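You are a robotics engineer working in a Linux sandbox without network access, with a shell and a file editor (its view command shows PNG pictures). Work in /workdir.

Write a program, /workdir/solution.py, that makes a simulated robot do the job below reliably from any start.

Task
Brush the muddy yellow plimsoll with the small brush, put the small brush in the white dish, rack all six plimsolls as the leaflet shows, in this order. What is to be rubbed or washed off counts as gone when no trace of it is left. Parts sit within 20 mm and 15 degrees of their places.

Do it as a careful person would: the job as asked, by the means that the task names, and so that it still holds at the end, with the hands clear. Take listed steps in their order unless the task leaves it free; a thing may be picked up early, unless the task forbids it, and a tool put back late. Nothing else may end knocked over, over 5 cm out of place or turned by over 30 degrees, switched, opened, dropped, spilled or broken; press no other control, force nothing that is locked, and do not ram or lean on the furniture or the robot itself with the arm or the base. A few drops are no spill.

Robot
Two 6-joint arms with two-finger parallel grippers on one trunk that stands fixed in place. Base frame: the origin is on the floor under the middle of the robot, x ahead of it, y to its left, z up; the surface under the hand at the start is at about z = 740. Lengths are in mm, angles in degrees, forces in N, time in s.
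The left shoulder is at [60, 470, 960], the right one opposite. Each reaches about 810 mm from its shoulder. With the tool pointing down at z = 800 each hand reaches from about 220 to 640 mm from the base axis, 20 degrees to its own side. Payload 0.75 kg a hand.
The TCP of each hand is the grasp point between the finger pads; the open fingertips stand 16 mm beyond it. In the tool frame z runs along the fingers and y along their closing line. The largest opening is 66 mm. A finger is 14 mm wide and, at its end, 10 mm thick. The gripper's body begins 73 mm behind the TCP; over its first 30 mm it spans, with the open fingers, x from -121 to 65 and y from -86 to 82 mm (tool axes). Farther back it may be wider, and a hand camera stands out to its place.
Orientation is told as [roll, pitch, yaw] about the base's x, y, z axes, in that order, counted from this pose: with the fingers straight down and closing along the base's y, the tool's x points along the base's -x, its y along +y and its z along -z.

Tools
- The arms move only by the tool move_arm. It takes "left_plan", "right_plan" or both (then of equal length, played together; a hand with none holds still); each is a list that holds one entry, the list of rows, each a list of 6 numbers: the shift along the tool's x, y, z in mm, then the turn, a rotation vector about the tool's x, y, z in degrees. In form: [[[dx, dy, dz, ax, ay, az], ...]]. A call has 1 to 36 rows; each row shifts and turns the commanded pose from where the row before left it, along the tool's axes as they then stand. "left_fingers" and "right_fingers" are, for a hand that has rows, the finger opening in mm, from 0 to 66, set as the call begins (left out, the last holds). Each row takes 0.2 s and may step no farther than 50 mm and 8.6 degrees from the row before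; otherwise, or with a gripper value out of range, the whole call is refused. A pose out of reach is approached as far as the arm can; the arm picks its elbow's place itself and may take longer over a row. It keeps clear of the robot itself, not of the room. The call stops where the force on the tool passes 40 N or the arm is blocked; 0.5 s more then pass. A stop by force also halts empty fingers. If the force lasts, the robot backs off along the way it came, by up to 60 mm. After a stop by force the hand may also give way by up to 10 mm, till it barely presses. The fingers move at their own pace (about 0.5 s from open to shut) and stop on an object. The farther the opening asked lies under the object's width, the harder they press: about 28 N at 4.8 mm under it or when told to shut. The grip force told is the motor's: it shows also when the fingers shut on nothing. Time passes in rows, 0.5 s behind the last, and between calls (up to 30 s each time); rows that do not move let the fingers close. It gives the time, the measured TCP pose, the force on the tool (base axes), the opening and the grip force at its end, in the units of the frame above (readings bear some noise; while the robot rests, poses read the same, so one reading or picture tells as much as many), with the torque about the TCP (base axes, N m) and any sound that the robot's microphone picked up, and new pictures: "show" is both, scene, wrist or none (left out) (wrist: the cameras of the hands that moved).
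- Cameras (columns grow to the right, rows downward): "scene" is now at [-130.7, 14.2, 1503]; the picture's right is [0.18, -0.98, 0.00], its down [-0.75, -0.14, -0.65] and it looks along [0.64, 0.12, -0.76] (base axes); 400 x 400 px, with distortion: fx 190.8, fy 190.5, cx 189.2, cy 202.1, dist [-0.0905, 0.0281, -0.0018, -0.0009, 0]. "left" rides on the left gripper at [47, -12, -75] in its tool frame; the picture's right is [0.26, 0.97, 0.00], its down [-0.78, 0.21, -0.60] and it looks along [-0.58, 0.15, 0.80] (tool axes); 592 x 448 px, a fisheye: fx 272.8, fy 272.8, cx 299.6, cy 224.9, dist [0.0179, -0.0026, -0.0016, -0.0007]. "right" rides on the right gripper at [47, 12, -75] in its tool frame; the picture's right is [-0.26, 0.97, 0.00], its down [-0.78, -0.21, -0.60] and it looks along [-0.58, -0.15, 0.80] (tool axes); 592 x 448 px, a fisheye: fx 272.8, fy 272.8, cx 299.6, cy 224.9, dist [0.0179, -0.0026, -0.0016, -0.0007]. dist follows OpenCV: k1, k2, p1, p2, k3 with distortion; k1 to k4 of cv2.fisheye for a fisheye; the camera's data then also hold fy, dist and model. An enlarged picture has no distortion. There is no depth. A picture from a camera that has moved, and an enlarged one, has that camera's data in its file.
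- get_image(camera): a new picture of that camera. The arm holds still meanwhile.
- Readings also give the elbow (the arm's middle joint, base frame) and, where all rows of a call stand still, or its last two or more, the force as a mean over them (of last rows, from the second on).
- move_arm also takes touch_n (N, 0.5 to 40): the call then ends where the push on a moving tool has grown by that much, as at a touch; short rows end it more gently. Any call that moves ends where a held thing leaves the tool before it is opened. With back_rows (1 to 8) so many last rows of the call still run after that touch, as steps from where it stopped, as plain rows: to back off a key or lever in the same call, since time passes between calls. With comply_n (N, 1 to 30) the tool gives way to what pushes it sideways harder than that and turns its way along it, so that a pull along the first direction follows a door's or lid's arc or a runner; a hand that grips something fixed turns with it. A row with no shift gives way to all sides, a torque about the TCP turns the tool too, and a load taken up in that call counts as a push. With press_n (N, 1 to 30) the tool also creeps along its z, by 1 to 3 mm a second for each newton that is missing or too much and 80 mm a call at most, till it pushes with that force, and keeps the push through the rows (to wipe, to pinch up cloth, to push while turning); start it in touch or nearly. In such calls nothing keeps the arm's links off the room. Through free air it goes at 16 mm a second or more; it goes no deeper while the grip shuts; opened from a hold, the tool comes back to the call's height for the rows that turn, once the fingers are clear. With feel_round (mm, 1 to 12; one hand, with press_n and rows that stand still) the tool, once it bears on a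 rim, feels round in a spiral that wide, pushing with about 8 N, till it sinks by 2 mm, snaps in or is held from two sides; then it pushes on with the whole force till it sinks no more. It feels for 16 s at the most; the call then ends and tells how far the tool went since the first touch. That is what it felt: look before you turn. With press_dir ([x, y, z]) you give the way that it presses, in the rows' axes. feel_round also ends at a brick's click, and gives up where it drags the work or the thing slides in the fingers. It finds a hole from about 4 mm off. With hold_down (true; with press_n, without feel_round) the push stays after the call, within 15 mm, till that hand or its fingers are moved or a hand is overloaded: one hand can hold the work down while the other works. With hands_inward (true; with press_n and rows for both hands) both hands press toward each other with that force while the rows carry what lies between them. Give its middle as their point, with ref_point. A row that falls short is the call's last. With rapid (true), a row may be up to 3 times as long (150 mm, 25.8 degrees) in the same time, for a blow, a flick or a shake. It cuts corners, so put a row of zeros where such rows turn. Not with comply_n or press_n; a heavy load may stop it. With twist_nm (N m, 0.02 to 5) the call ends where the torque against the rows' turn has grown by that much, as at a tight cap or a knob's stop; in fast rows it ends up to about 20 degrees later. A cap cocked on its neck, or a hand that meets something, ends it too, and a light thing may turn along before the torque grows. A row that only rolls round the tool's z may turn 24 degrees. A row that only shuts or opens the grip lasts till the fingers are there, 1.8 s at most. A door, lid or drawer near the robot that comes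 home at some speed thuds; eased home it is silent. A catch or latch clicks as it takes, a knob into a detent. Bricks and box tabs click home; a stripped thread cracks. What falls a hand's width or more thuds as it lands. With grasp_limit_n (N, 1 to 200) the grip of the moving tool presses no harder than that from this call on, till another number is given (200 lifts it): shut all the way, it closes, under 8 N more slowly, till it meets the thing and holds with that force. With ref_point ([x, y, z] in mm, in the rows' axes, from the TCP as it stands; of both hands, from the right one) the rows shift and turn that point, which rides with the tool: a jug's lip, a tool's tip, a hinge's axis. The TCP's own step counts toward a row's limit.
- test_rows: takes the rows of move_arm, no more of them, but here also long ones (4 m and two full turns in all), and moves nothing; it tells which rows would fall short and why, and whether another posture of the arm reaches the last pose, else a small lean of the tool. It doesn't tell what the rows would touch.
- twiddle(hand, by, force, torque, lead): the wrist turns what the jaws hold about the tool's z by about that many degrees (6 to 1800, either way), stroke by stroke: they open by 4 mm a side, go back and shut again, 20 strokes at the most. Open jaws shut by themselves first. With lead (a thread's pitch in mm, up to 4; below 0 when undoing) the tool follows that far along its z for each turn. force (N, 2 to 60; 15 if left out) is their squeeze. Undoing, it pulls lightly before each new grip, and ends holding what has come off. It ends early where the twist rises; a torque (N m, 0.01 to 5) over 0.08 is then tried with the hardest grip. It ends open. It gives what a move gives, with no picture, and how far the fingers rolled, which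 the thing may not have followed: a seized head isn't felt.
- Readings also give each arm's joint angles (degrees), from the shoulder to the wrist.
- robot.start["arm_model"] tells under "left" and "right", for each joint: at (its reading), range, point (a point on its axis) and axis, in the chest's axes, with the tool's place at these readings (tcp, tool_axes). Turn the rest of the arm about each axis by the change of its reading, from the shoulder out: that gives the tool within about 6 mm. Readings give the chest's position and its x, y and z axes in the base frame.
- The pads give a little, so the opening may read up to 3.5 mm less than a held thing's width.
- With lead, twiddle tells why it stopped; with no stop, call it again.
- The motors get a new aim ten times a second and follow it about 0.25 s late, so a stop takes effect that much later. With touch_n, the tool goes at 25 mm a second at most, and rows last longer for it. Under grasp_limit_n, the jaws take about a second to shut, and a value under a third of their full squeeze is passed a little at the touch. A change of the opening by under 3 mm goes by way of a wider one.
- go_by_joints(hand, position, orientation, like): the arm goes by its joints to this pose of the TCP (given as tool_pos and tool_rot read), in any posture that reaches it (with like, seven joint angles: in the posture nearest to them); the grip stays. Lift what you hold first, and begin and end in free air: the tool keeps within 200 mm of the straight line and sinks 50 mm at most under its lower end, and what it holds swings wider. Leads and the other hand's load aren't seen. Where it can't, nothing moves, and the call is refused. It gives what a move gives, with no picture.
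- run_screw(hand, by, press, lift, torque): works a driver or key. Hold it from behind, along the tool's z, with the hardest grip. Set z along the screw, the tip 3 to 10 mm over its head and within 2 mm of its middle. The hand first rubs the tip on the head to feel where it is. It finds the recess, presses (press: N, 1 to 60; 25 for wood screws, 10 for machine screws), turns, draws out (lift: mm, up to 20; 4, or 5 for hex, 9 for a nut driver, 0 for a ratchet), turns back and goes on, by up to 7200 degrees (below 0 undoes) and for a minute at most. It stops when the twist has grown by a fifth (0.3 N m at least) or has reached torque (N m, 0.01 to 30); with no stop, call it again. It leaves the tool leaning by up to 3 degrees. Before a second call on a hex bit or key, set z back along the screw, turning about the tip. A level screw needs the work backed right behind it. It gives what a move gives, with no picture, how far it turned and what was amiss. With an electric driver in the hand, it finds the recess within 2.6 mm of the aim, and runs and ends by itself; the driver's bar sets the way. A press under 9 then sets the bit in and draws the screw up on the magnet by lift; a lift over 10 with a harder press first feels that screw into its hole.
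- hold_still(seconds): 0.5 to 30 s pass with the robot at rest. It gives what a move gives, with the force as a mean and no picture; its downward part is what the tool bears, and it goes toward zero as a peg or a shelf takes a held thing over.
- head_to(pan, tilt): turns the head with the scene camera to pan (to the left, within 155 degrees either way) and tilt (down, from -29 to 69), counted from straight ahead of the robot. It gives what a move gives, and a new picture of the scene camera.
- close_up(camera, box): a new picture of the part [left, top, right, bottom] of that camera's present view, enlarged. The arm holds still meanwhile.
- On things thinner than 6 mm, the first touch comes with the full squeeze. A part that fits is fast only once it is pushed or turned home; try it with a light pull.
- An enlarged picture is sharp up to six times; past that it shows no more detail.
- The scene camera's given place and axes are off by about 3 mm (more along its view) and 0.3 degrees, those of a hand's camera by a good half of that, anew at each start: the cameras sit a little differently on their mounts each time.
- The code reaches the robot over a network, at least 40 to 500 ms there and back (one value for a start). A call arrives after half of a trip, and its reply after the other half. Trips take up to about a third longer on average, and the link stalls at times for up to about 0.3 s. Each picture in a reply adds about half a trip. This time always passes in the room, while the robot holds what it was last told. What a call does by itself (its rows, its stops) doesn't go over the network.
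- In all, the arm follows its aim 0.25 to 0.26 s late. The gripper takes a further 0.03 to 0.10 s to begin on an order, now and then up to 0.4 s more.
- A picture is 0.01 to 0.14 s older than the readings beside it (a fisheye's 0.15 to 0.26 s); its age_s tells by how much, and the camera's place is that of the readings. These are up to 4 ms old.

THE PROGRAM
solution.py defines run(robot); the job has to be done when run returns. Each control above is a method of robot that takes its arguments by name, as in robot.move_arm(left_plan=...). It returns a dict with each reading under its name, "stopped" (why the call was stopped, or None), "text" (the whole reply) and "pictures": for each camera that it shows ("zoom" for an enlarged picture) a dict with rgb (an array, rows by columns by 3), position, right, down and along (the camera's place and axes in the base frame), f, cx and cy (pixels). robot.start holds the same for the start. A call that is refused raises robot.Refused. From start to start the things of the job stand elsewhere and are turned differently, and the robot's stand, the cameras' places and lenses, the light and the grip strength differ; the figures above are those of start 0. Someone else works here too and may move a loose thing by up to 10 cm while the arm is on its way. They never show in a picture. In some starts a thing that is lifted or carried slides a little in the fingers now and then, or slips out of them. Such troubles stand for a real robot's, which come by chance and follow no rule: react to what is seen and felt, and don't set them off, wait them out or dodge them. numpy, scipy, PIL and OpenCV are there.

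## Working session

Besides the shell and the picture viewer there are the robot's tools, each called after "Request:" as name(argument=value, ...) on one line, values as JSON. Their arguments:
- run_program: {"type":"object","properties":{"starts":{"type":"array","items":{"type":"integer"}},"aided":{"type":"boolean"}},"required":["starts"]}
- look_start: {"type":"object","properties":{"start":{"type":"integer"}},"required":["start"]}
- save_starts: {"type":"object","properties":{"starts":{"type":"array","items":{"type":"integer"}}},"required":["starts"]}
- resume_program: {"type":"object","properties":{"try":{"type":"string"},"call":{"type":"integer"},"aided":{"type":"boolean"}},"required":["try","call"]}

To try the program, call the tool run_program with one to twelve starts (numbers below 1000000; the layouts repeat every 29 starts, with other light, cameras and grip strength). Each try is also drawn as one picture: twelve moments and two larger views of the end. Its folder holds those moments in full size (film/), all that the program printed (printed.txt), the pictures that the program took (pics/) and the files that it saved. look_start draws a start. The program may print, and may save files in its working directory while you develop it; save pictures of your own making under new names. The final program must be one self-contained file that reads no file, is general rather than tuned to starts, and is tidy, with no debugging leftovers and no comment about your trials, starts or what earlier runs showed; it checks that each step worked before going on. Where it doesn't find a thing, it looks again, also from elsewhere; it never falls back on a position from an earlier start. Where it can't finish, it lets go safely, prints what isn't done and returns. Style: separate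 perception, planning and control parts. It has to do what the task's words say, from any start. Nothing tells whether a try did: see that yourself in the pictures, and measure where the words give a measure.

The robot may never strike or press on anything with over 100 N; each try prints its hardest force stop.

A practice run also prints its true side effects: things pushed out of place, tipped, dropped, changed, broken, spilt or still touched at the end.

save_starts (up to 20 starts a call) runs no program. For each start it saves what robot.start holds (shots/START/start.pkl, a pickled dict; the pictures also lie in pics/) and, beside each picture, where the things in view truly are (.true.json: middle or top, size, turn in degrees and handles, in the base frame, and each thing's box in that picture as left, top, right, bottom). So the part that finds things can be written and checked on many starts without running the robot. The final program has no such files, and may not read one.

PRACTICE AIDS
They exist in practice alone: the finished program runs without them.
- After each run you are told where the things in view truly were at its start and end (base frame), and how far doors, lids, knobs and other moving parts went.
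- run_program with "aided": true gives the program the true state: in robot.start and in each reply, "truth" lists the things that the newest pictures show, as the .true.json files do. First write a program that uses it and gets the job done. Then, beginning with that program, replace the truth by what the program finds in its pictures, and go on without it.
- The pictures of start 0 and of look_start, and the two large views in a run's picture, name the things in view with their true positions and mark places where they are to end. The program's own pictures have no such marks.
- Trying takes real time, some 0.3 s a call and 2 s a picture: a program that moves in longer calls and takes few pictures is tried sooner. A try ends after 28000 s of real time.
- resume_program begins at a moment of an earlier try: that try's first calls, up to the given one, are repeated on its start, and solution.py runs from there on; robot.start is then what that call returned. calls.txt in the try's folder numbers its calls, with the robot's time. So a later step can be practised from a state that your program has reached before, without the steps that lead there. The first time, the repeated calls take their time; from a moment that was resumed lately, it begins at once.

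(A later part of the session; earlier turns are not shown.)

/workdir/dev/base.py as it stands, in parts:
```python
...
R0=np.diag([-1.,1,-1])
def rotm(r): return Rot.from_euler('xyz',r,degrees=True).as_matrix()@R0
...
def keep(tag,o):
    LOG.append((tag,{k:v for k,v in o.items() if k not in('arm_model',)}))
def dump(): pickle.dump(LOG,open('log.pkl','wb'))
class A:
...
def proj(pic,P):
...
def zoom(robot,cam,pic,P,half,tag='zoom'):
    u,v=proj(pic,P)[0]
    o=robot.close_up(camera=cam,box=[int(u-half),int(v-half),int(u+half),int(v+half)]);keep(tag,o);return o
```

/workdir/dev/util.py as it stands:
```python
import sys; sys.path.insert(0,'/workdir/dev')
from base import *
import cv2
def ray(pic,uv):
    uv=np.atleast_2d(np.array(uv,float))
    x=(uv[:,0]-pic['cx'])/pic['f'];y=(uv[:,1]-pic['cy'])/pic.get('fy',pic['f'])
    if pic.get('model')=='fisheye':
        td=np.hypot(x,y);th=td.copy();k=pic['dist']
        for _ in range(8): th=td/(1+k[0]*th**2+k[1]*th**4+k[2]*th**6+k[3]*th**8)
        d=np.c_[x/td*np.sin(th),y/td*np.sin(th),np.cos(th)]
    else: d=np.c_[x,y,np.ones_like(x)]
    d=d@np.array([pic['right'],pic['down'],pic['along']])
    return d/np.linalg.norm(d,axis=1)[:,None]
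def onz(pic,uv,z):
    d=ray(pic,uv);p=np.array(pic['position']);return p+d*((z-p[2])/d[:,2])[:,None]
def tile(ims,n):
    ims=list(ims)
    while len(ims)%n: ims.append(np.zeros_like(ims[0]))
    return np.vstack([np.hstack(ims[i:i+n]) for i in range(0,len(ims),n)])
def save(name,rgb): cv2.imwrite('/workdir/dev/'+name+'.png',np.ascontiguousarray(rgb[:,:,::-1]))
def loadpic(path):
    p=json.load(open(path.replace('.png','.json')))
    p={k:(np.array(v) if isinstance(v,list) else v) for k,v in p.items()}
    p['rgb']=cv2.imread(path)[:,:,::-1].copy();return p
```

Request:
run_program(starts=[1], aided=true)

```text
start 1: the program ran to its end; ended at 38 s after 23 calls; force stops 0; side effects: none; picture: runs/006_start1/film.png
truly, at the start (base frame, mm): small brush middle [530.0, -119.0, 756.0], turned -16.0 degrees; muddy yellow plimsoll middle [363.0, 146.0, 763.0], turned -177.0 degrees; dish top [504.0, -239.0, 744.0], turned -76.0 degrees; left red plimsoll middle [369.0, -89.0, 763.0], turned 22.0 degrees; right red plimsoll middle [367.0, 394.0, 763.0], turned -165.0 degrees; right yellow plimsoll middle [364.0, 270.0, 763.0], turned -148.0 degrees; left blue plimsoll middle [358.0, 42.0, 763.0], turned -177.0 degrees; right blue plimsoll middle [384.0, 559.0, 763.0], turned 31.0 degrees; white dish middle [504.0, -239.0, 748.0], turned -76.0 degrees; plimsoll leaflet middle [719.0, 111.0, 873.0], turned -85.0 degrees
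truly, at the end (base frame, mm): small brush middle [530.0, -119.0, 756.0], turned -16.0 degrees; muddy yellow plimsoll middle [363.0, 146.0, 763.0], turned -177.0 degrees; dish top [504.0, -239.0, 744.0], turned -76.0 degrees; left red plimsoll middle [369.0, -89.0, 763.0], turned 22.0 degrees; right red plimsoll middle [367.0, 394.0, 763.0], turned -165.0 degrees; right yellow plimsoll middle [364.0, 270.0, 763.0], turned -148.0 degrees; left blue plimsoll middle [358.0, 42.0, 763.0], turned -177.0 degrees; right blue plimsoll middle [384.0, 559.0, 763.0], turned 31.0 degrees; white dish middle [504.0, -239.0, 748.0], turned -76.0 degrees
left cmd [ 300.  560. 1080.] [0 0 0] got [298.4, 559.6, 1075.4] [-0.9, -0.1, -0.1] F [-2.6, -3.0, -3.6] w 66.0 0.0 None 3.4
right cmd [ 330. -420. 1080.] [0 0 0] got [330.8, -418.8, 1080.2] [0.8, -0.3, -0.1] F [7.5, 1.5, 3.1] w 65.9 0.0 None 6.3
right cmd [490. -50. 950.] [ 15 -15   0] got [488.8, -49.4, 951.8] [15.2, -15.0, 0.0] F [-10.6, -10.5, -3.0] w 65.9 0.0 None 10.3
right cmd [490. -30. 960.] [ 20 -25  10] got [491.8, -29.8, 948.3] [18.8, -23.9, 10.0] F [9.7, 10.0, -0.9] w 65.9 0.0 None 12.0
right cmd [430. -50. 900.] [ 15 -30   0] got [429.7, -50.7, 890.7] [14.1, -29.4, 0.3] F [7.2, 10.0, -2.6] w 65.9 0.0 None 14.2
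right cmd [ 500. -140.  880.] [35  0  0] got [499.1, -141.3, 883.3] [34.9, 0.0, -0.2] F [-8.6, -4.5, 0.8] w 65.9 0.2 None 16.5
right cmd [ 500. -150.  840.] [60  0  0] got [501.3, -146.6, 845.8] [60.3, -0.5, 0.1] F [1.2, 1.1, 2.6] w 65.9 0.0 None 18.5
right cmd [400. -30. 860.] [ 10 -45   0] got [438.3, -76.4, 843.3] [30.9, -27.2, -5.4] F [6.4, 6.7, -4.4] w 65.9 0.1 None 20.9
right cmd [ 330. -200. 1000.] [0 0 0] got [422.5, -289.0, 943.8] [20.1, 14.5, 10.1] F [-9.5, -2.8, -2.0] w 65.9 0.2 None 23.5
right cmd [ 330.  -50. 1100.] [70  0  0] got [442.0, -177.7, 1086.7] [89.6, 14.0, 10.2] F [-1.3, -0.3, 2.9] w 65.9 0.1 None 26.8
right cmd [ 330.  -50. 1100.] [90  0  0] got [443.7, -177.8, 1086.9] [109.6, 14.0, 10.0] F [2.1, 0.4, 3.2] w 65.9 0.1 None 28.7
right cmd [ 330.  -50. 1100.] [90. 30. -0.] got [442.6, -176.6, 1086.4] [116.2, 41.7, 23.1] F [2.6, 0.6, 2.3] w 65.9 0.1 None 31.1
right cmd [ 330.  -50. 1100.] [90. 60. -0.] got [442.4, -176.2, 1084.4] [143.5, 65.8, 56.1] F [-4.5, -0.9, 2.3] w 65.9 0.2 None 33.4
<frozen runpy>:88: UserWarning: Gimbal lock detected. Setting third angle to zero since it is not possible to uniquely determine all angles.
right cmd [ 330.  -50. 1100.] [90. 90.  0.] got [442.3, -176.0, 1084.4] [-143.6, 65.9, 134.1] F [-1.6, 0.0, 1.1] w 65.9 0.0 None 35.8
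right cmd [ 330.  -50. 1100.] [ -90.   60. -180.] got [441.9, -176.1, 1084.3] [-116.4, 42.2, 166.9] F [-1.9, -0.9, 2.0] w 65.9 0.0 None 38.2
```

```bash
cd /workdir; python3 - <<'E'
import sys; sys.path.insert(0,'/workdir/dev')
from util import *
L=pickle.load(open('runs/006_start1/log.pkl','rb'))
o=[o for t,o in L if t=='rackv'][-1]
print('\n'.join(l for l in o['text'].split('\n') if not l.startswith('left_')))
ims=[cv2.resize(o['pictures']['zoom']['rgb'],(400,400)) for t,o in L if t in('grip')]
save('m',tile(ims,3))
ims=[o['pictures']['right']['rgb'][::-1,::-1] for t,o in L if t in('rackv',)][:3]
z=[o['pictures']['zoom']['rgb'][::-1,::-1] for t,o in L if t in('leaf',) and 'zoom' in o['pictures']][0]
save('m2',tile(ims+[z[100:548]],2))
E
```

```text
t: 20.9
right_tool_pos: [438.3, -76.4, 843.3]
right_tool_rot: [30.9, -27.2, -5.4]
right_ft_force: [6.4, 6.7, -4.4]
right_wrist_torque: [-0.12, 0.16, -0.07]
right_gripper_width: 65.9
right_grasp_force: 0.1
right_joint angles: [45.8, 28.1, 0.0, 103.9, 6.4, 7.8, 37.6]
right_elbow: [196.3, -331.3, 1196.0]
right hand out of reach, approached as far as the arm can: row 7 (row 7: the arm can't take that pose from this posture; short by 13.0 mm and 5.0 degrees)
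right joints allow a turn about the tool's z of: [140.0, -220.0]
chest position: [-0.0, 0.2, 960.0]
chest axes: [[1.0, 0.0, 0.0], [0.0, 1.0, 0.0], [0.0, 0.0, 1.0]]
head pan, tilt: [11.4, 53.8]
```

View /workdir/dev/m.png

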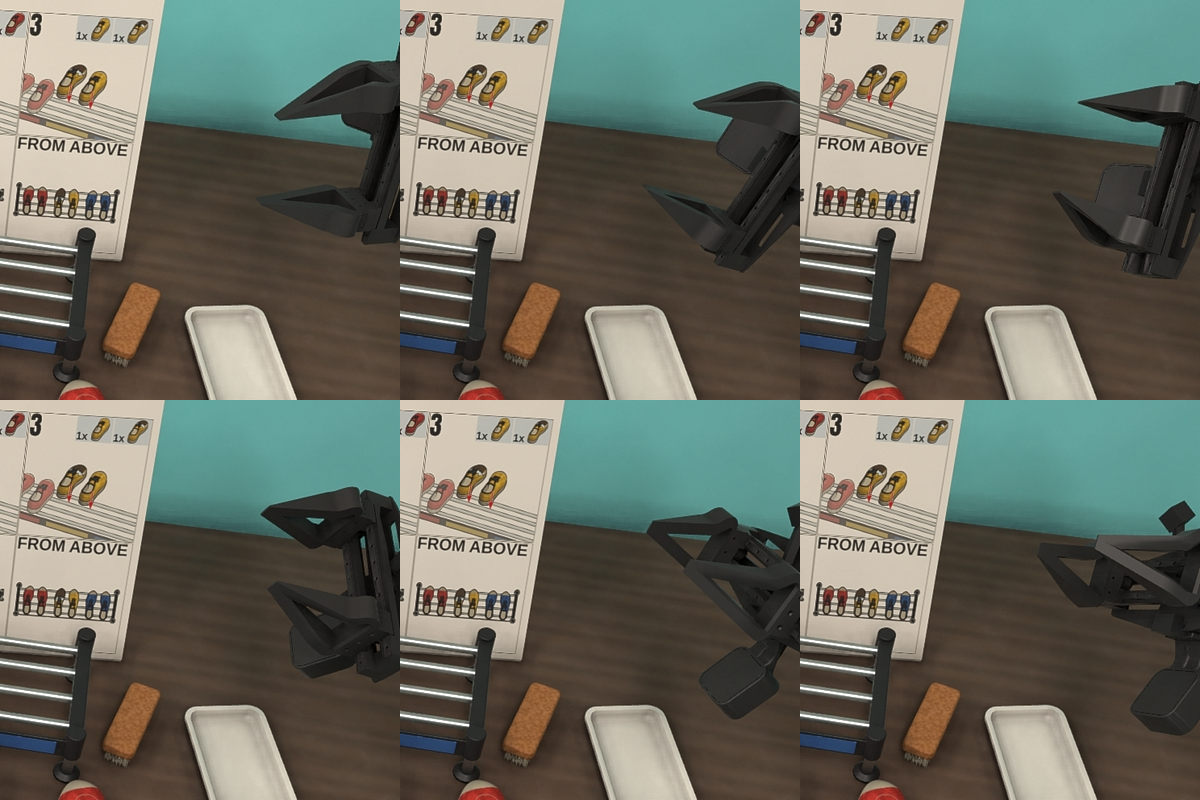

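View /workdir/dev/m2.png

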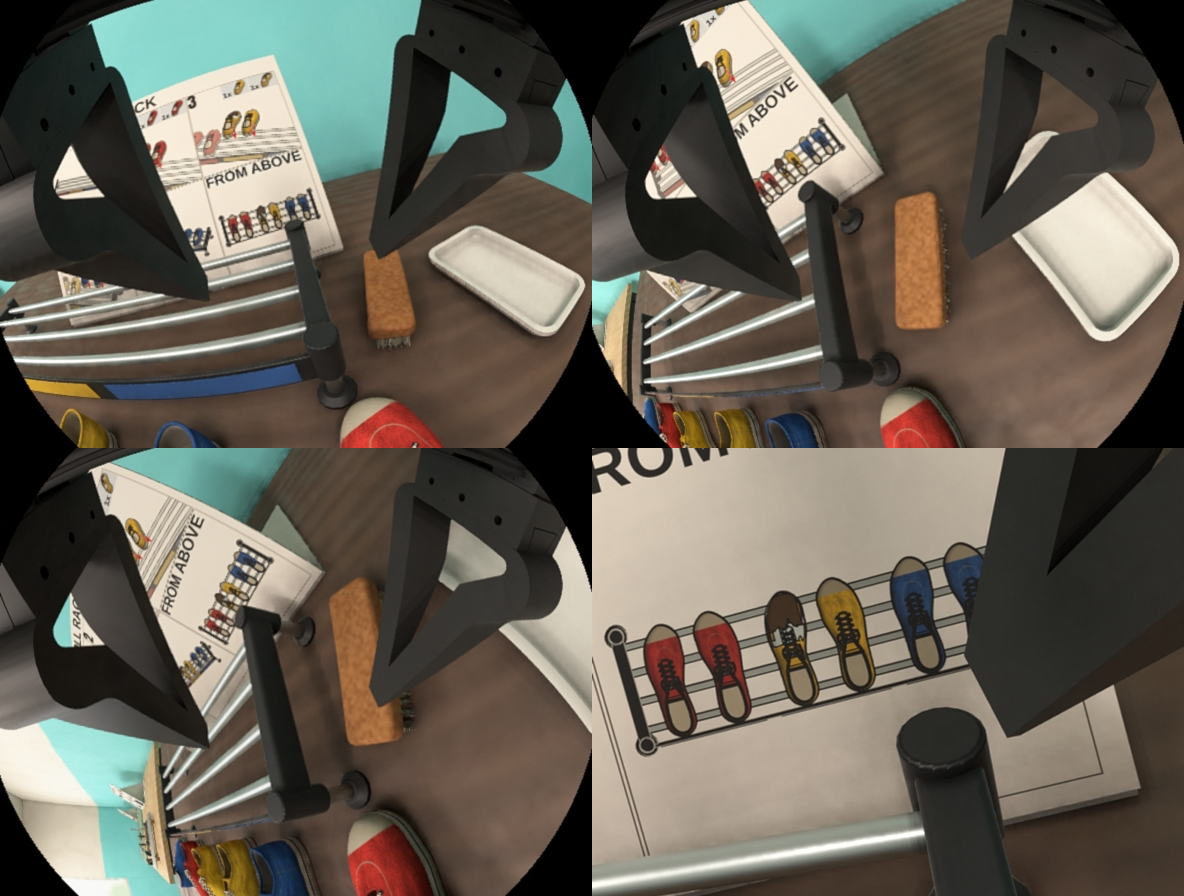

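```bash
cd /workdir; cat > dev/kin.py <<'E'
import numpy as np
from scipy.spatial.transform import Rotation as Rot
SH={'left':np.array([60.,470,960]),'right':np.array([60.,-470,960])}
SG={'left':-1.,'right':1.}
L1,OFF,L2,L3=305.8,11.23,300.,199.8
def rx(a): a=np.radians(a);c,s=np.cos(a),np.sin(a);return np.array([[1,0,0],[0,c,-s],[0,s,c]])
def ry(a): a=np.radians(a);c,s=np.cos(a),np.sin(a);return np.array([[c,0,s],[0,1,0],[-s,0,c]])
def rz(a): a=np.radians(a);c,s=np.cos(a),np.sin(a);return np.array([[c,-s,0],[s,c,0],[0,0,1]])
def fk(h,q):
    s=SG[h]
    B=rz(s*q[0]);e=SH[h]+B@ry(q[1]+OFF)[:,2]*L1
    F=B@ry(q[1]+q[2]);w=e+F[:,2]*L2
    R=F@rz(s*q[3])@ry(q[4])@rz(s*q[5])
    return w+R[:,2]*L3,R
def ik(h,p,R):
    s=SG[h];w=p-R[:,2]*L3-SH[h];d=np.linalg.norm(w)
    c=(L1**2+d*d-L2**2)/(2*L1*d);b=(d*d-L1**2-L2**2)/(2*L1*L2)
    if abs(b)>1: return None
    az=np.degrees(np.arctan2(w[1],w[0]))
    up=np.degrees(np.arctan2(np.hypot(w[0],w[1]),w[2])-np.arccos(c))
    fore=up+np.degrees(np.arccos(b))
    M=(rz(az)@ry(fore)).T@R
    return np.array([s*az,up-OFF,fore-up+OFF,s*np.degrees(np.arctan2(M[1,2],M[0,2])),np.degrees(np.arccos(M[2,2])),s*np.degrees(np.arctan2(M[2,1],-M[2,0]))])
E
python3 - <<'E'
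import sys; sys.path.insert(0,'/workdir/dev')
from util import *; from kin import *
np.set_printoptions(precision=1,suppress=True,linewidth=150)
L=pickle.load(open('runs/006_start1/log.pkl','rb'))
for h in ('left','right'):
  for t,o in L[:14:(9 if h=='left' else 1)]:
    if 'left_tool_pos' not in o or 'zoom' in o['pictures']: continue
    q=np.delete(o[h+'_joint angles'],2);p,R=fk(h,q);Rm=rotm(o[h+'_tool_rot'])
    print(h,q,p-o[h+'_tool_pos'],Rot.from_matrix(R@Rm.T).as_rotvec(degrees=True),ik(h,np.array(o[h+'_tool_pos']),Rm)-q)
L=pickle.load(open('runs/005_start1/log.pkl','rb'))
z=[o['pictures']['zoom'] for t,o in L if t=='rack'][2]['rgb']
save('m',cv2.resize(z[50:125,140:300],None,fx=8,fy=8,interpolation=cv2.INTER_CUBIC))
E
```

```text
left [-21.3 -19.5 107.2   0.8  92.7 -21.4] [-0.4  0.2 -0.5] [ 0.   0.2 -0. ] [ 0.  -0.1 -0.1  0.1 -0.1  0.1]
left [-21.4 -19.4 106.9   0.9  92.7 -21.4] [ 0.2  0.2 -0.5] [-0.   0.1 -0. ] [ 0.  -0.1 -0.   0.   0.   0.1]
right [44.6 22.3 74.8  0.1 83.9 44.2] [-0.2  0.4  0.1] [ 0.1 -0.   0.1] [-0.   0.  -0.  -0.   0.1  0.1]
right [ 10.2 -16.  103.1   0.7  92.5  10.3] [-0.   0.  -0.1] [-0.  0.  0.] [-0. -0.  0.  0. -0.  0.]
right [44.1 37.3 57.4  1.  64.1 41.8] [ 0.2 -0.5 -0.1] [0.  0.1 0. ] [ 0.1  0.1 -0.1 -0.1  0.   0.1]
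right [44.7 35.1 64.6  3.6 50.5 29. ] [-0.6  0.1 -0.8] [-0.   0.1  0.1] [-0.  -0.  -0.1 -0.1 -0.   0.2]
right [ 53.4  28.1  89.  -23.8  35.5  65.4] [0.2 0.2 0.6] [ 0.  -0.1  0.1] [ 0.   0.1 -0.   0.   0.1  0.1]
right [26.  34.  81.3 39.  54.6  5.9] [ 0.3 -0.4 -0. ] [-0.   0.  -0.1] [ 0. -0.  0.  0. -0. -0.]
right [ 18.8  41.3  90.7  77.7  57.2 -33.9] [0.1 0.2 0.5] [-0. -0.  0.] [-0.   0.   0.   0.   0.  -0.1]
right [ 45.8  28.1 103.9   6.4   7.8  37.6] [ 0.1 -0.2  0. ] [-0.  -0.  -0.1] [-0.   0.  -0.   0.4  0.  -0.5]
right [16.1 19.2 89.9 21.7 83.7  3.7] [0.2 0.1 0.2] [0.1 0.  0. ] [ 0.  -0.1  0.1 -0.1 -0.1  0. ]
right [ 12.9  20.2  96.1  90.9  87.5 -12.4] [ 0.  -0.1  0.3] [ 0.1 -0.1 -0. ] [ 0.   0.  -0.  -0.1 -0.   0.1]
right [ 14.6  24.5 103.9 110.7  94.6 -24.4] [-0.2  0.2  0.1] [ 0.  -0.1  0. ] [-0.   0.  -0.  -0.  -0.   0.1]
```

View /workdir/dev/m.png

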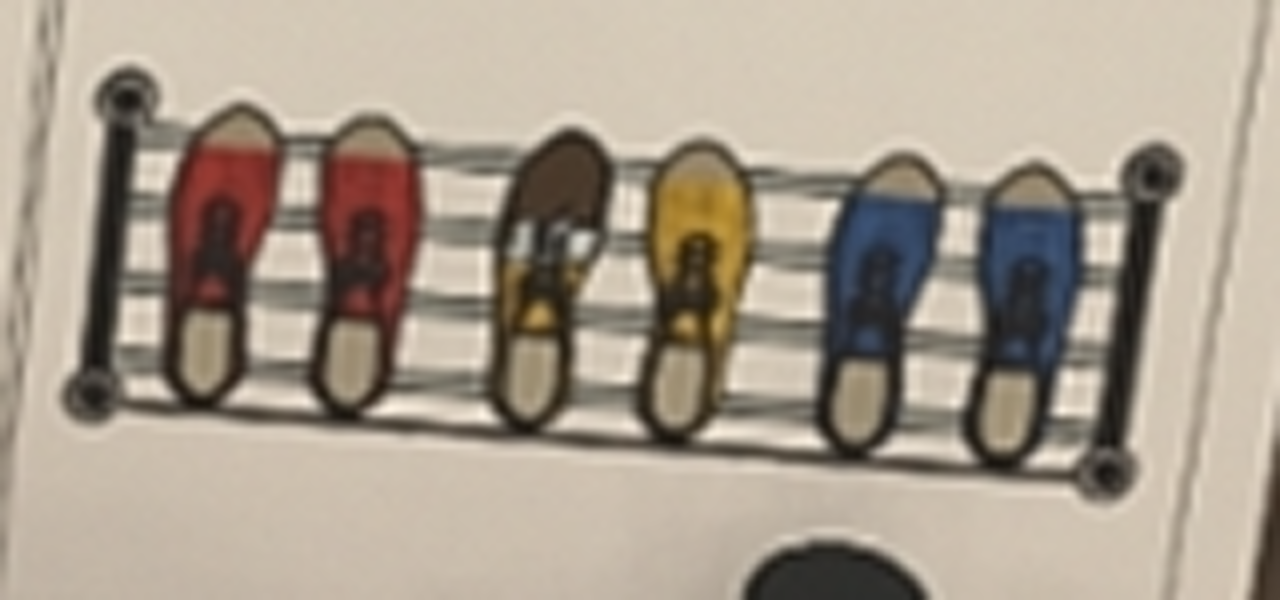

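```bash
cd /workdir; python3 - <<'E'
import sys; sys.path.insert(0,'/workdir/dev')
from util import *
im=cv2.imread('dev/m.png')
src=np.float32([(127,99),(1153,175),(92,395),(1106,471)])
S=2.5
dst=np.float32([(700-252*S,250-74*S),(700+252*S,250-74*S),(700-252*S,250+74*S),(700+252*S,250+74*S)])
w=cv2.warpPerspective(im,cv2.getPerspectiveTransform(src,dst),(1400,500))
for y in (-196,-124,-36,36,124,196):
    cv2.rectangle(w,(int(700+(y-27)*S),int(250-76*S)),(int(700+(y+27)*S),int(250+76*S)),(0,255,0),1)
cv2.imwrite('dev/m2.png',w)
E
cat dev/base.py dev/kin.py > solution.py; cat >> solution.py <<'E'
def jgo(a,p,R,tag,show='wrist'):
    q1=ik(a.h,np.array(p,float),R)
    if q1 is None or q1[2]<20 or q1[4]<20 or q1[4]>120 or abs(q1[5])>170 or abs(q1[3])>120: print('skip',p,q1); return
    q0=ik(a.h,a.p,a.R)
    n=2
    while True:
        P=[fk(a.h,q0+(q1-q0)*t) for t in np.linspace(0,1,n+1)]
        rows=[list(A_[1].T@(B[0]-A_[0]))+list(Rot.from_matrix(A_[1].T@B[1]).as_rotvec(degrees=True)) for A_,B in zip(P,P[1:])]
        r=np.array(rows)
        if np.linalg.norm(r[:,:3],axis=1).max()<40 and np.linalg.norm(r[:,3:],axis=1).max()<8: break
        n+=1
    if min(x[0][2] for x in P)<835: print('low',p); return
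    rows+=[[0]*6]*3
    for i in range(0,len(rows),36):
        o=a.r.move_arm(**{a.h+'_plan':[[[float(v) for v in r] for r in rows[i:i+36]]]},show=show if i+36>=len(rows) else 'none')
    a.p,a.R=P[-1]
    o['cmd']=(a.h,a.p,a.R)
    if 'reach' in o['text'] or o['stopped']: print(o['text'])
    keep(tag,o)
def run(robot):
    rng=np.random.default_rng(int(robot.start['left_tool_pos'][0]*10))
    L=A(robot,'left');R=A(robot,'right')
    park={'left':[250,600,1080],'right':[250,-520,1080]}
    for a in (L,R): jgo(a,park[a.h],R0,'park','none')
    o=robot.get_image(camera='scene');keep('scene',o);sc=o['pictures']['scene']
    T={t['name']:t for t in o['truth']}
    y0=T['muddy yellow plimsoll']['centre'][1];x0=T['muddy yellow plimsoll']['centre'][0]
    for dy in (-400,-150,100,350): zoom(robot,'scene',sc,[x0+90,y0+dy,770],33,'z6')
    zoom(robot,'scene',sc,[x0+90,y0,770],95,'z2')
    for a in (L,R):
        names=[n for n in T if n.endswith('plimsoll') or n=='small brush']
        k=0
        while k<16:
            n=names[rng.integers(len(names))];c=np.array(T[n]['centre'])
            yaw=rng.uniform(-200,160);tilt=rng.uniform(0,15) if k%2 else rng.uniform(25,55);az=rng.uniform(0,360)
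            Rm=rz(az)@ry(tilt)@rz(yaw-az)@R0
            p=c-Rm[:,2]*rng.uniform(100,150)+Rm[:,0]*rng.uniform(-15,15)
            q=ik(a.h,p,Rm)
            if q is None or q[2]<25 or not 25<q[4]<115 or abs(q[5])>160 or abs(q[3])>100 or p[2]<850: continue
            body=np.array([[x,y,-73] for x,y in((-121,0),(65,0),(0,86),(0,-86))])@Rm.T+p
            if body[:,2].min()<850 or body[:,0].max()>650 or (p-Rm[:,2]*200)[0]>650: continue
            jgo(a,a.p+[0,0,60],a.R,'up','none')
            jgo(a,p+[0,0,60],Rm,'up','none')
            jgo(a,p,Rm,'view');k+=1
        jgo(a,a.p+[0,0,60],a.R,'up','none')
        jgo(a,park[a.h],R0,'park','none')
    dump()
E
```

```text
(no output)
```

Request:
run_program(starts=[1,8,3], aided=true)

```text
start 1: the program ran to its end; ended at 245 s after 98 calls; force stops 0; side effects: none; picture: runs/007_start1/film.png
truly, at the start (base frame, mm): small brush middle [530.0, -119.0, 756.0], turned -16.0 degrees; muddy yellow plimsoll middle [363.0, 146.0, 763.0], turned -177.0 degrees; dish top [504.0, -239.0, 744.0], turned -76.0 degrees; left red plimsoll middle [369.0, -89.0, 763.0], turned 22.0 degrees; right red plimsoll middle [367.0, 394.0, 763.0], turned -165.0 degrees; right yellow plimsoll middle [364.0, 270.0, 763.0], turned -148.0 degrees; left blue plimsoll middle [358.0, 42.0, 763.0], turned -177.0 degrees; right blue plimsoll middle [384.0, 559.0, 763.0], turned 31.0 degrees; white dish middle [504.0, -239.0, 748.0], turned -76.0 degrees; plimsoll leaflet middle [719.0, 111.0, 873.0], turned -85.0 degrees
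truly, at the end (base frame, mm): small brush middle [530.0, -119.0, 756.0], turned -16.0 degrees; muddy yellow plimsoll middle [363.0, 146.0, 763.0], turned -177.0 degrees; dish top [504.0, -239.0, 744.0], turned -76.0 degrees; left red plimsoll middle [369.0, -89.0, 763.0], turned 22.0 degrees; right red plimsoll middle [367.0, 394.0, 763.0], turned -165.0 degrees; right yellow plimsoll middle [364.0, 270.0, 763.0], turned -148.0 degrees; left blue plimsoll middle [358.0, 42.0, 763.0], turned -177.0 degrees; right blue plimsoll middle [384.0, 559.0, 763.0], turned 31.0 degrees
skip [386.58844375  25.44636434 962.46173326] None
skip [386.58844375  25.44636434 962.46173326] None
skip [346.05901569 -36.63989317 955.54048069] None
skip [346.05901569 -36.63989317 955.54048069] None
skip [ 516.2152409  -124.9582601   965.48063778] None
skip [ 516.2152409  -124.9582601   965.48063778] None
skip [286.13538927  69.48571    936.64517242] None
skip [286.13538927  69.48571    936.64517242] None
skip [ 525.57897255 -114.64670388  936.21198722] None
skip [ 525.57897255 -114.64670388  936.21198722] None

start 8: the program ran to its end; ended at 294 s after 106 calls; force stops 0; side effects: none; picture: runs/007_start8/film.png
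truly, at the start (base frame, mm): small brush middle [554.0, -137.0, 756.0], turned 9.0 degrees; muddy yellow plimsoll middle [422.0, 4.0, 763.0], turned -165.0 degrees; dish top [622.0, -379.0, 744.0], turned -108.0 degrees; left red plimsoll middle [385.0, -263.0, 763.0], turned 15.0 degrees; right red plimsoll middle [400.0, 260.0, 763.0], turned 165.0 degrees; right yellow plimsoll middle [414.0, 119.0, 763.0], turned 178.0 degrees; left blue plimsoll middle [402.0, -139.0, 763.0], turned 170.0 degrees; right blue plimsoll middle [427.0, 431.0, 763.0], turned -5.0 degrees; white dish middle [622.0, -379.0, 748.0], turned -108.0 degrees
truly, at the end (base frame, mm): small brush middle [554.0, -137.0, 756.0], turned 9.0 degrees; muddy yellow plimsoll middle [422.0, 4.0, 763.0], turned -165.0 degrees; dish top [622.0, -379.0, 744.0], turned -108.0 degrees; left red plimsoll middle [385.0, -263.0, 763.0], turned 15.0 degrees; right red plimsoll middle [400.0, 260.0, 763.0], turned 165.0 degrees; right yellow plimsoll middle [414.0, 119.0, 763.0], turned 178.0 degrees; left blue plimsoll middle [391.0, -79.0, 763.0], turned 150.0 degrees; right blue plimsoll middle [427.0, 431.0, 763.0], turned -5.0 degrees
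skip [396.09480925 -11.25354781 936.88764803] None
skip [396.09480925 -11.25354781 936.88764803] None
skip [402.63964657 -88.45240609 914.66568847] [  53.79907818   65.52529524   12.98476796  -18.21362057  125.01844143
 -126.84137037]
skip [402.63964657 -88.45240609 914.66568847] [  53.79907818   65.52529524   12.98476796  -18.21362057  125.01844143
 -126.84137037]

start 3: the program ran to its end; ended at 277 s after 108 calls; force stops 0; side effects: none; picture: runs/007_start3/film.png
truly, at the start (base frame, mm): small brush middle [483.0, 56.0, 756.0], turned 13.0 degrees; muddy yellow plimsoll middle [305.0, 187.0, 763.0], turned -178.0 degrees; dish top [535.0, -214.0, 744.0], turned -93.0 degrees; left red plimsoll middle [300.0, -115.0, 763.0], turned 8.0 degrees; right red plimsoll middle [299.0, 451.0, 763.0], turned 165.0 degrees; right yellow plimsoll middle [277.0, 281.0, 763.0], turned -171.0 degrees; left blue plimsoll middle [307.0, 32.0, 763.0], turned -170.0 degrees; right blue plimsoll middle [319.0, 598.0, 763.0], turned 12.0 degrees; white dish middle [535.0, -214.0, 748.0], turned -93.0 degrees; plimsoll leaflet middle [737.0, 178.0, 873.0], turned -88.0 degrees
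truly, at the end (base frame, mm): small brush middle [483.0, 56.0, 756.0], turned 13.0 degrees; muddy yellow plimsoll middle [305.0, 187.0, 763.0], turned -178.0 degrees; dish top [535.0, -214.0, 744.0], turned -93.0 degrees; left red plimsoll middle [300.0, -115.0, 763.0], turned 8.0 degrees; right red plimsoll middle [299.0, 451.0, 763.0], turned 165.0 degrees; right yellow plimsoll middle [277.0, 281.0, 763.0], turned -171.0 degrees; left blue plimsoll middle [307.0, 32.0, 763.0], turned -170.0 degrees; right blue plimsoll middle [319.0, 598.0, 763.0], turned 12.0 degrees
skip [309.7081711   37.05104904 923.98243089] None
skip [309.7081711   37.05104904 923.98243089] None
```

View /workdir/dev/m2.png

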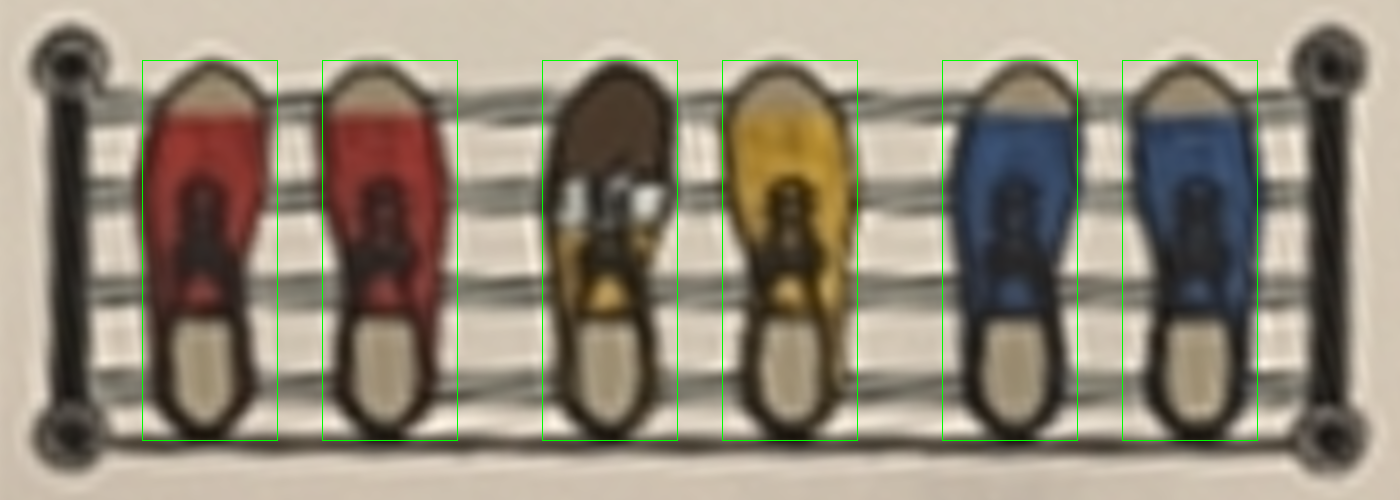

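```bash
cd /workdir; python3 - <<'E'
import sys; sys.path.insert(0,'/workdir/dev')
from util import *
ims=[]
for s in (8,3):
    L=pickle.load(open(f'runs/007_start{s}/log.pkl','rb'))
    ims+=[cv2.resize(o['pictures'][o['cmd'][0]]['rgb'],(395,299),interpolation=cv2.INTER_AREA) for t,o in L if t=='view'][::4]
save('m',tile(ims,4))
E
```

```text
(no output)
```

View /workdir/dev/m.png

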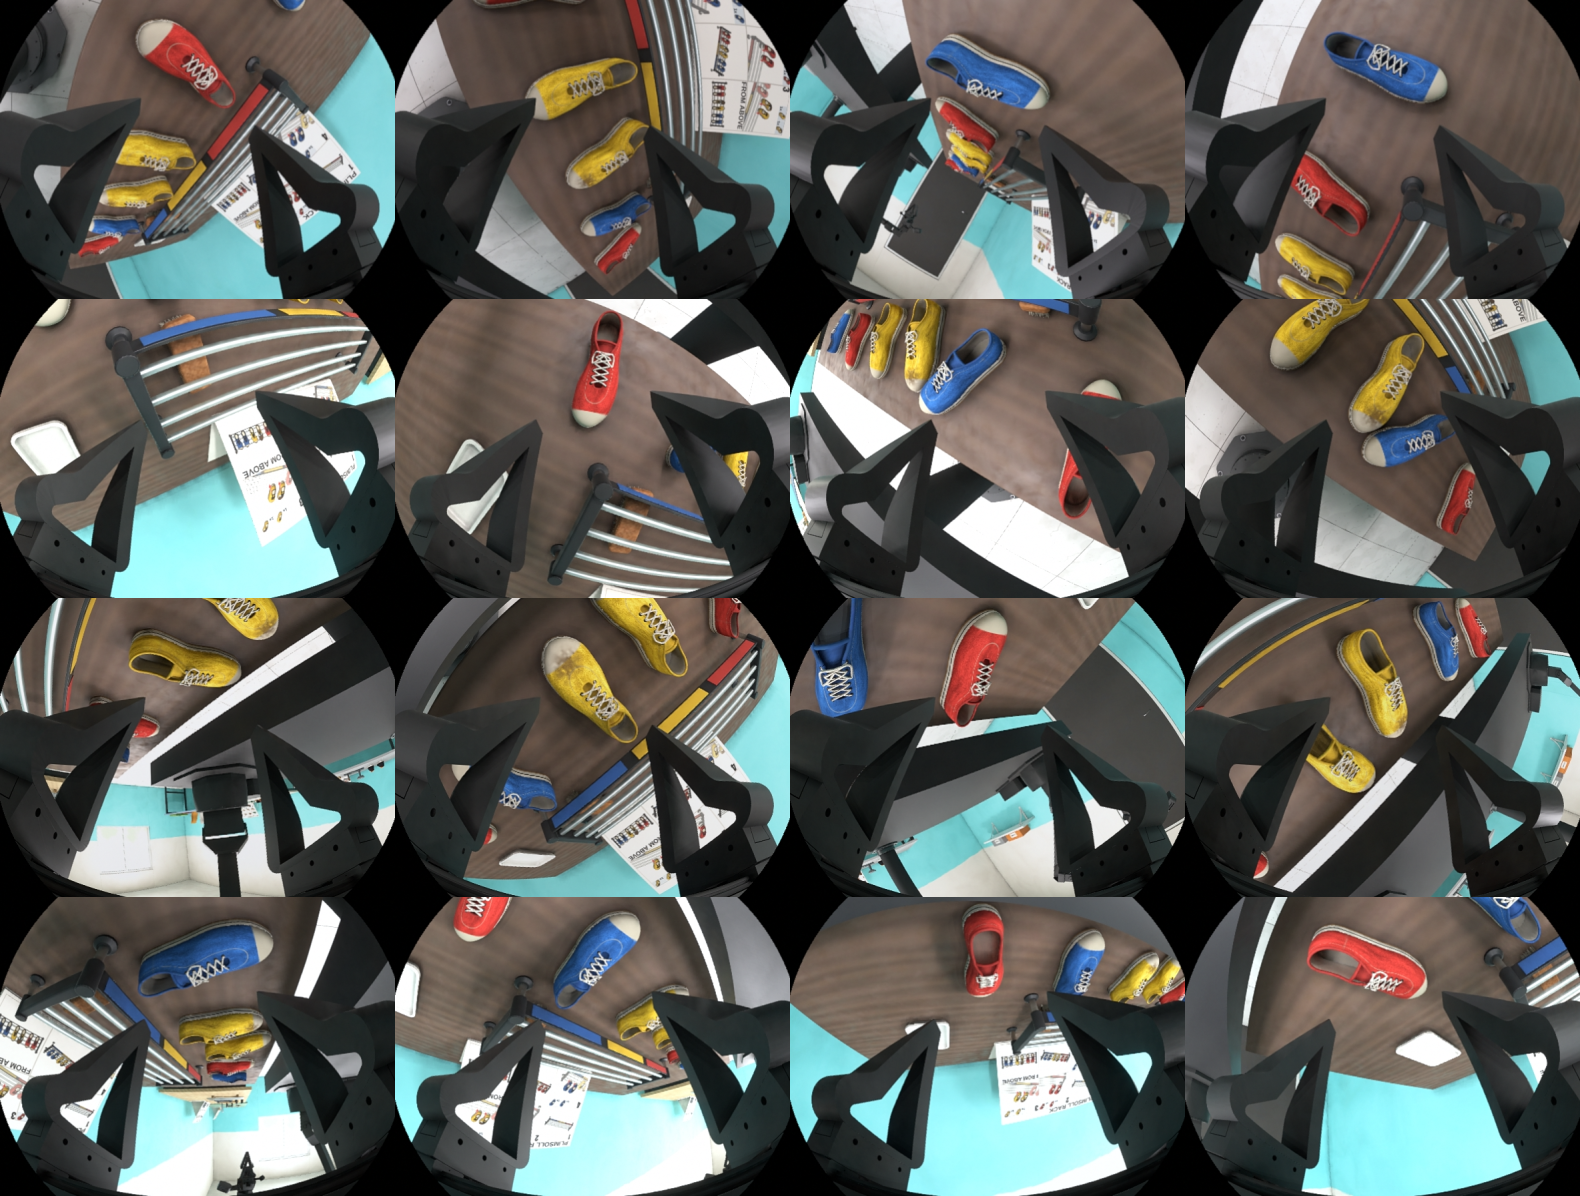

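```bash
cd /workdir; python3 - <<'E'
import sys; sys.path.insert(0,'/workdir/dev')
from util import *
out=[]
for h in ('left','right'):
    ims=[]
    for s in (1,8,3):
        L=pickle.load(open(f'runs/007_start{s}/log.pkl','rb'))
        ims+=[o['pictures'][h]['rgb'] for t,o in L if t=='view' and o['cmd'][0]==h]
    m=np.percentile(np.array(ims,np.float32),75,axis=0)
    out.append(np.clip((m/255)**.6*255,0,255).astype(np.uint8))
    a=np.array(ims,np.float32); ch=a.max(-1)-a.min(-1)
    mask=(np.percentile(ch,85,axis=0)<14)&(m.max(-1)<150)
    np.save(f'dev/mask_{h}.npy',cv2.dilate(cv2.morphologyEx(mask.astype(np.uint8),cv2.MORPH_CLOSE,np.ones((9,9))),np.ones((9,9))))
im=cv2.resize(out[0],None,fx=2,fy=2)
for x in range(0,592,50): cv2.line(im,(2*x,0),(2*x,896),(0,255,0),1); cv2.putText(im,str(x),(2*x,12),0,.4,(255,255,0))
for y in range(0,448,50): cv2.line(im,(0,2*y),(1184,2*y),(0,255,0),1); cv2.putText(im,str(y),(0,2*y),0,.4,(255,255,0))
save('m',im)
L=pickle.load(open(f'runs/007_start1/log.pkl','rb'))
Z=[o['pictures']['zoom'] for t,o in L if t=='z6']
L=pickle.load(open('runs/005_start1/log.pkl','rb'))
Z=[o['pictures']['zoom'] for t,o in L if t=='rack']
def onx(pic,uv,x):
    d=ray(pic,np.array(uv)*.8);p=np.array(pic['position']);return (p+d*((x-p[0])/d[:,0])[:,None]).round(1).tolist()
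print(onx(Z[0],[(152,311),(355,343),(356,362),(157,330),(385,348)],452))
print(onx(Z[1],[(83,304),(295,336),(295,357),(328,342)],452))
print(onx(Z[2],[(35,300),(256,335),(255,353)],452))
E
```

```text
[[452.0, 431.3, 795.5], [452.0, 288.1, 794.7], [452.0, 290.0, 775.1], [452.0, 432.7, 776.2], [452.0, 267.3, 794.3]]
[[452.0, 268.0, 795.1], [452.0, 126.1, 795.7], [452.0, 126.0, 774.5], [452.0, 104.5, 794.7]]
[[452.0, 105.1, 795.6], [452.0, -37.9, 794.6], [452.0, -40.0, 776.6]]
```

View /workdir/dev/m.png

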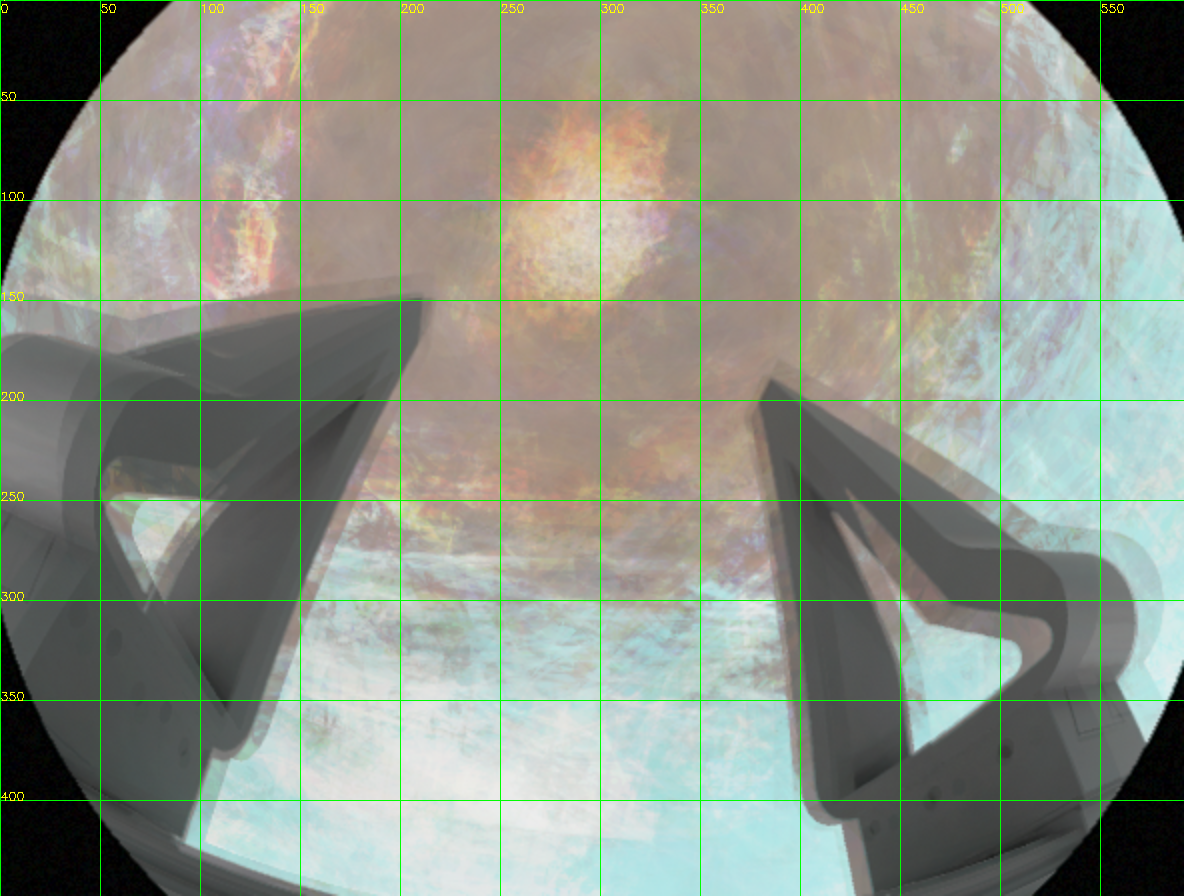

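```bash
cd /workdir; python3 - <<'E'
import sys; sys.path.insert(0,'/workdir/dev')
from util import *
L=pickle.load(open(f'runs/007_start1/log.pkl','rb'))
o=[o for t,o in L if t=='view'][0];pic=o['pictures']['left'];R=rotm(o['left_tool_rot']);p=np.array(o['left_tool_pos'])
c=R.T@(pic['position']-p);print(c)
for a,b in [((215,139),(389,182)),((213,165),(381,203)),((125,366),(409,402)),((20,148),(548,266)),((70,158),(520,263)),((52,232),(474,302)),((2,240),(570,335)),((104,68+305),(430,410))]:
    da=R.T@ray(pic,a)[0];db=R.T@ray(pic,b)[0]*[1,-1,1];c2=c*[1,-1,1]
    t=np.linalg.lstsq(np.c_[da,-db],c2-c,rcond=None)[0]
    onp=c+da*(-33-c[1])/da[1];onp2=c2+db*(-33-c2[1])/db[1]
    print((c+da*t[0]).round(1),(c2+db*t[1]).round(1),'on inner face',onp.round(1),onp2.round(1))
L=pickle.load(open('runs/006_start1/log.pkl','rb'))
ims=[]
for i,(t,o) in enumerate(L):
    if t=='grip':
        g=L[i-1][1];R=rotm(g['right_tool_rot']);p=np.array(g['right_tool_pos']);pic=o['pictures']['zoom']
        im=cv2.resize(np.clip((pic['rgb']/255)**.6*255,0,255).astype(np.uint8),None,fx=2,fy=2)
        for sy in (1,-1):
          for z in (16,0,-20,-40,-60,-73):
            for seg in ([(-20,sy*33,z),(20,sy*33,z)],[(0,sy*33,z),(0,sy*53,z)]):
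                uv=proj(pic,np.array(seg)@R.T+p)*2
                cv2.line(im,tuple(uv[0].astype(int)),tuple(uv[1].astype(int)),(255,0,0) if sy>0 else (0,255,0),1)
        ims.append(im[50:700,300:])
save('m',tile([ims[0],ims[2],ims[5]],3))
E
```

```text
[ 46.19099935 -11.7675043  -74.78213304]
[ 10.  -33.   15.1] [  9.9 -33.   15.1] on inner face [ 10.1 -33.   15. ] [ 10. -33.  15.]
[  2.3 -31.4  10. ] [  2.7 -31.4  10.3] on inner face [ -1.2 -33.   16.8] [  1.2 -33.   13.4]
[-19.7 -37.3 -54.5] [-19.8 -37.3 -54.9] on inner face [ -8.5 -33.  -58. ] [-14.  -33.  -56.7]
[ 24.1 -64.7 -38.4] [ 24.  -64.7 -38.5] on inner face [ 37.3 -33.  -60.2] [ 33.2 -33.  -53.5]
[ 24.9 -46.8 -40.2] [ 24.1 -46.8 -40.6] on inner face [ 33.3 -33.  -53.8] [ 29.3 -33.  -48.7]
[-27.2 -94.9 -13.3] [-24.6 -93.6  -8.5] on inner face [ 27.5 -33.  -59.1] [ 16.1 -33.  -46.6]
[ 29.6 -35.7 -63.9] [ 29.1 -35.6 -64.5] on inner face [ 31.4 -33.  -65.1] [ 30.1 -33.  -65.1]
[-14.1 -39.3 -59.6] [-14.1 -39.3 -59.6] on inner face [ -0.2 -33.  -63.1] [ -6.6 -33.  -61.5]
```

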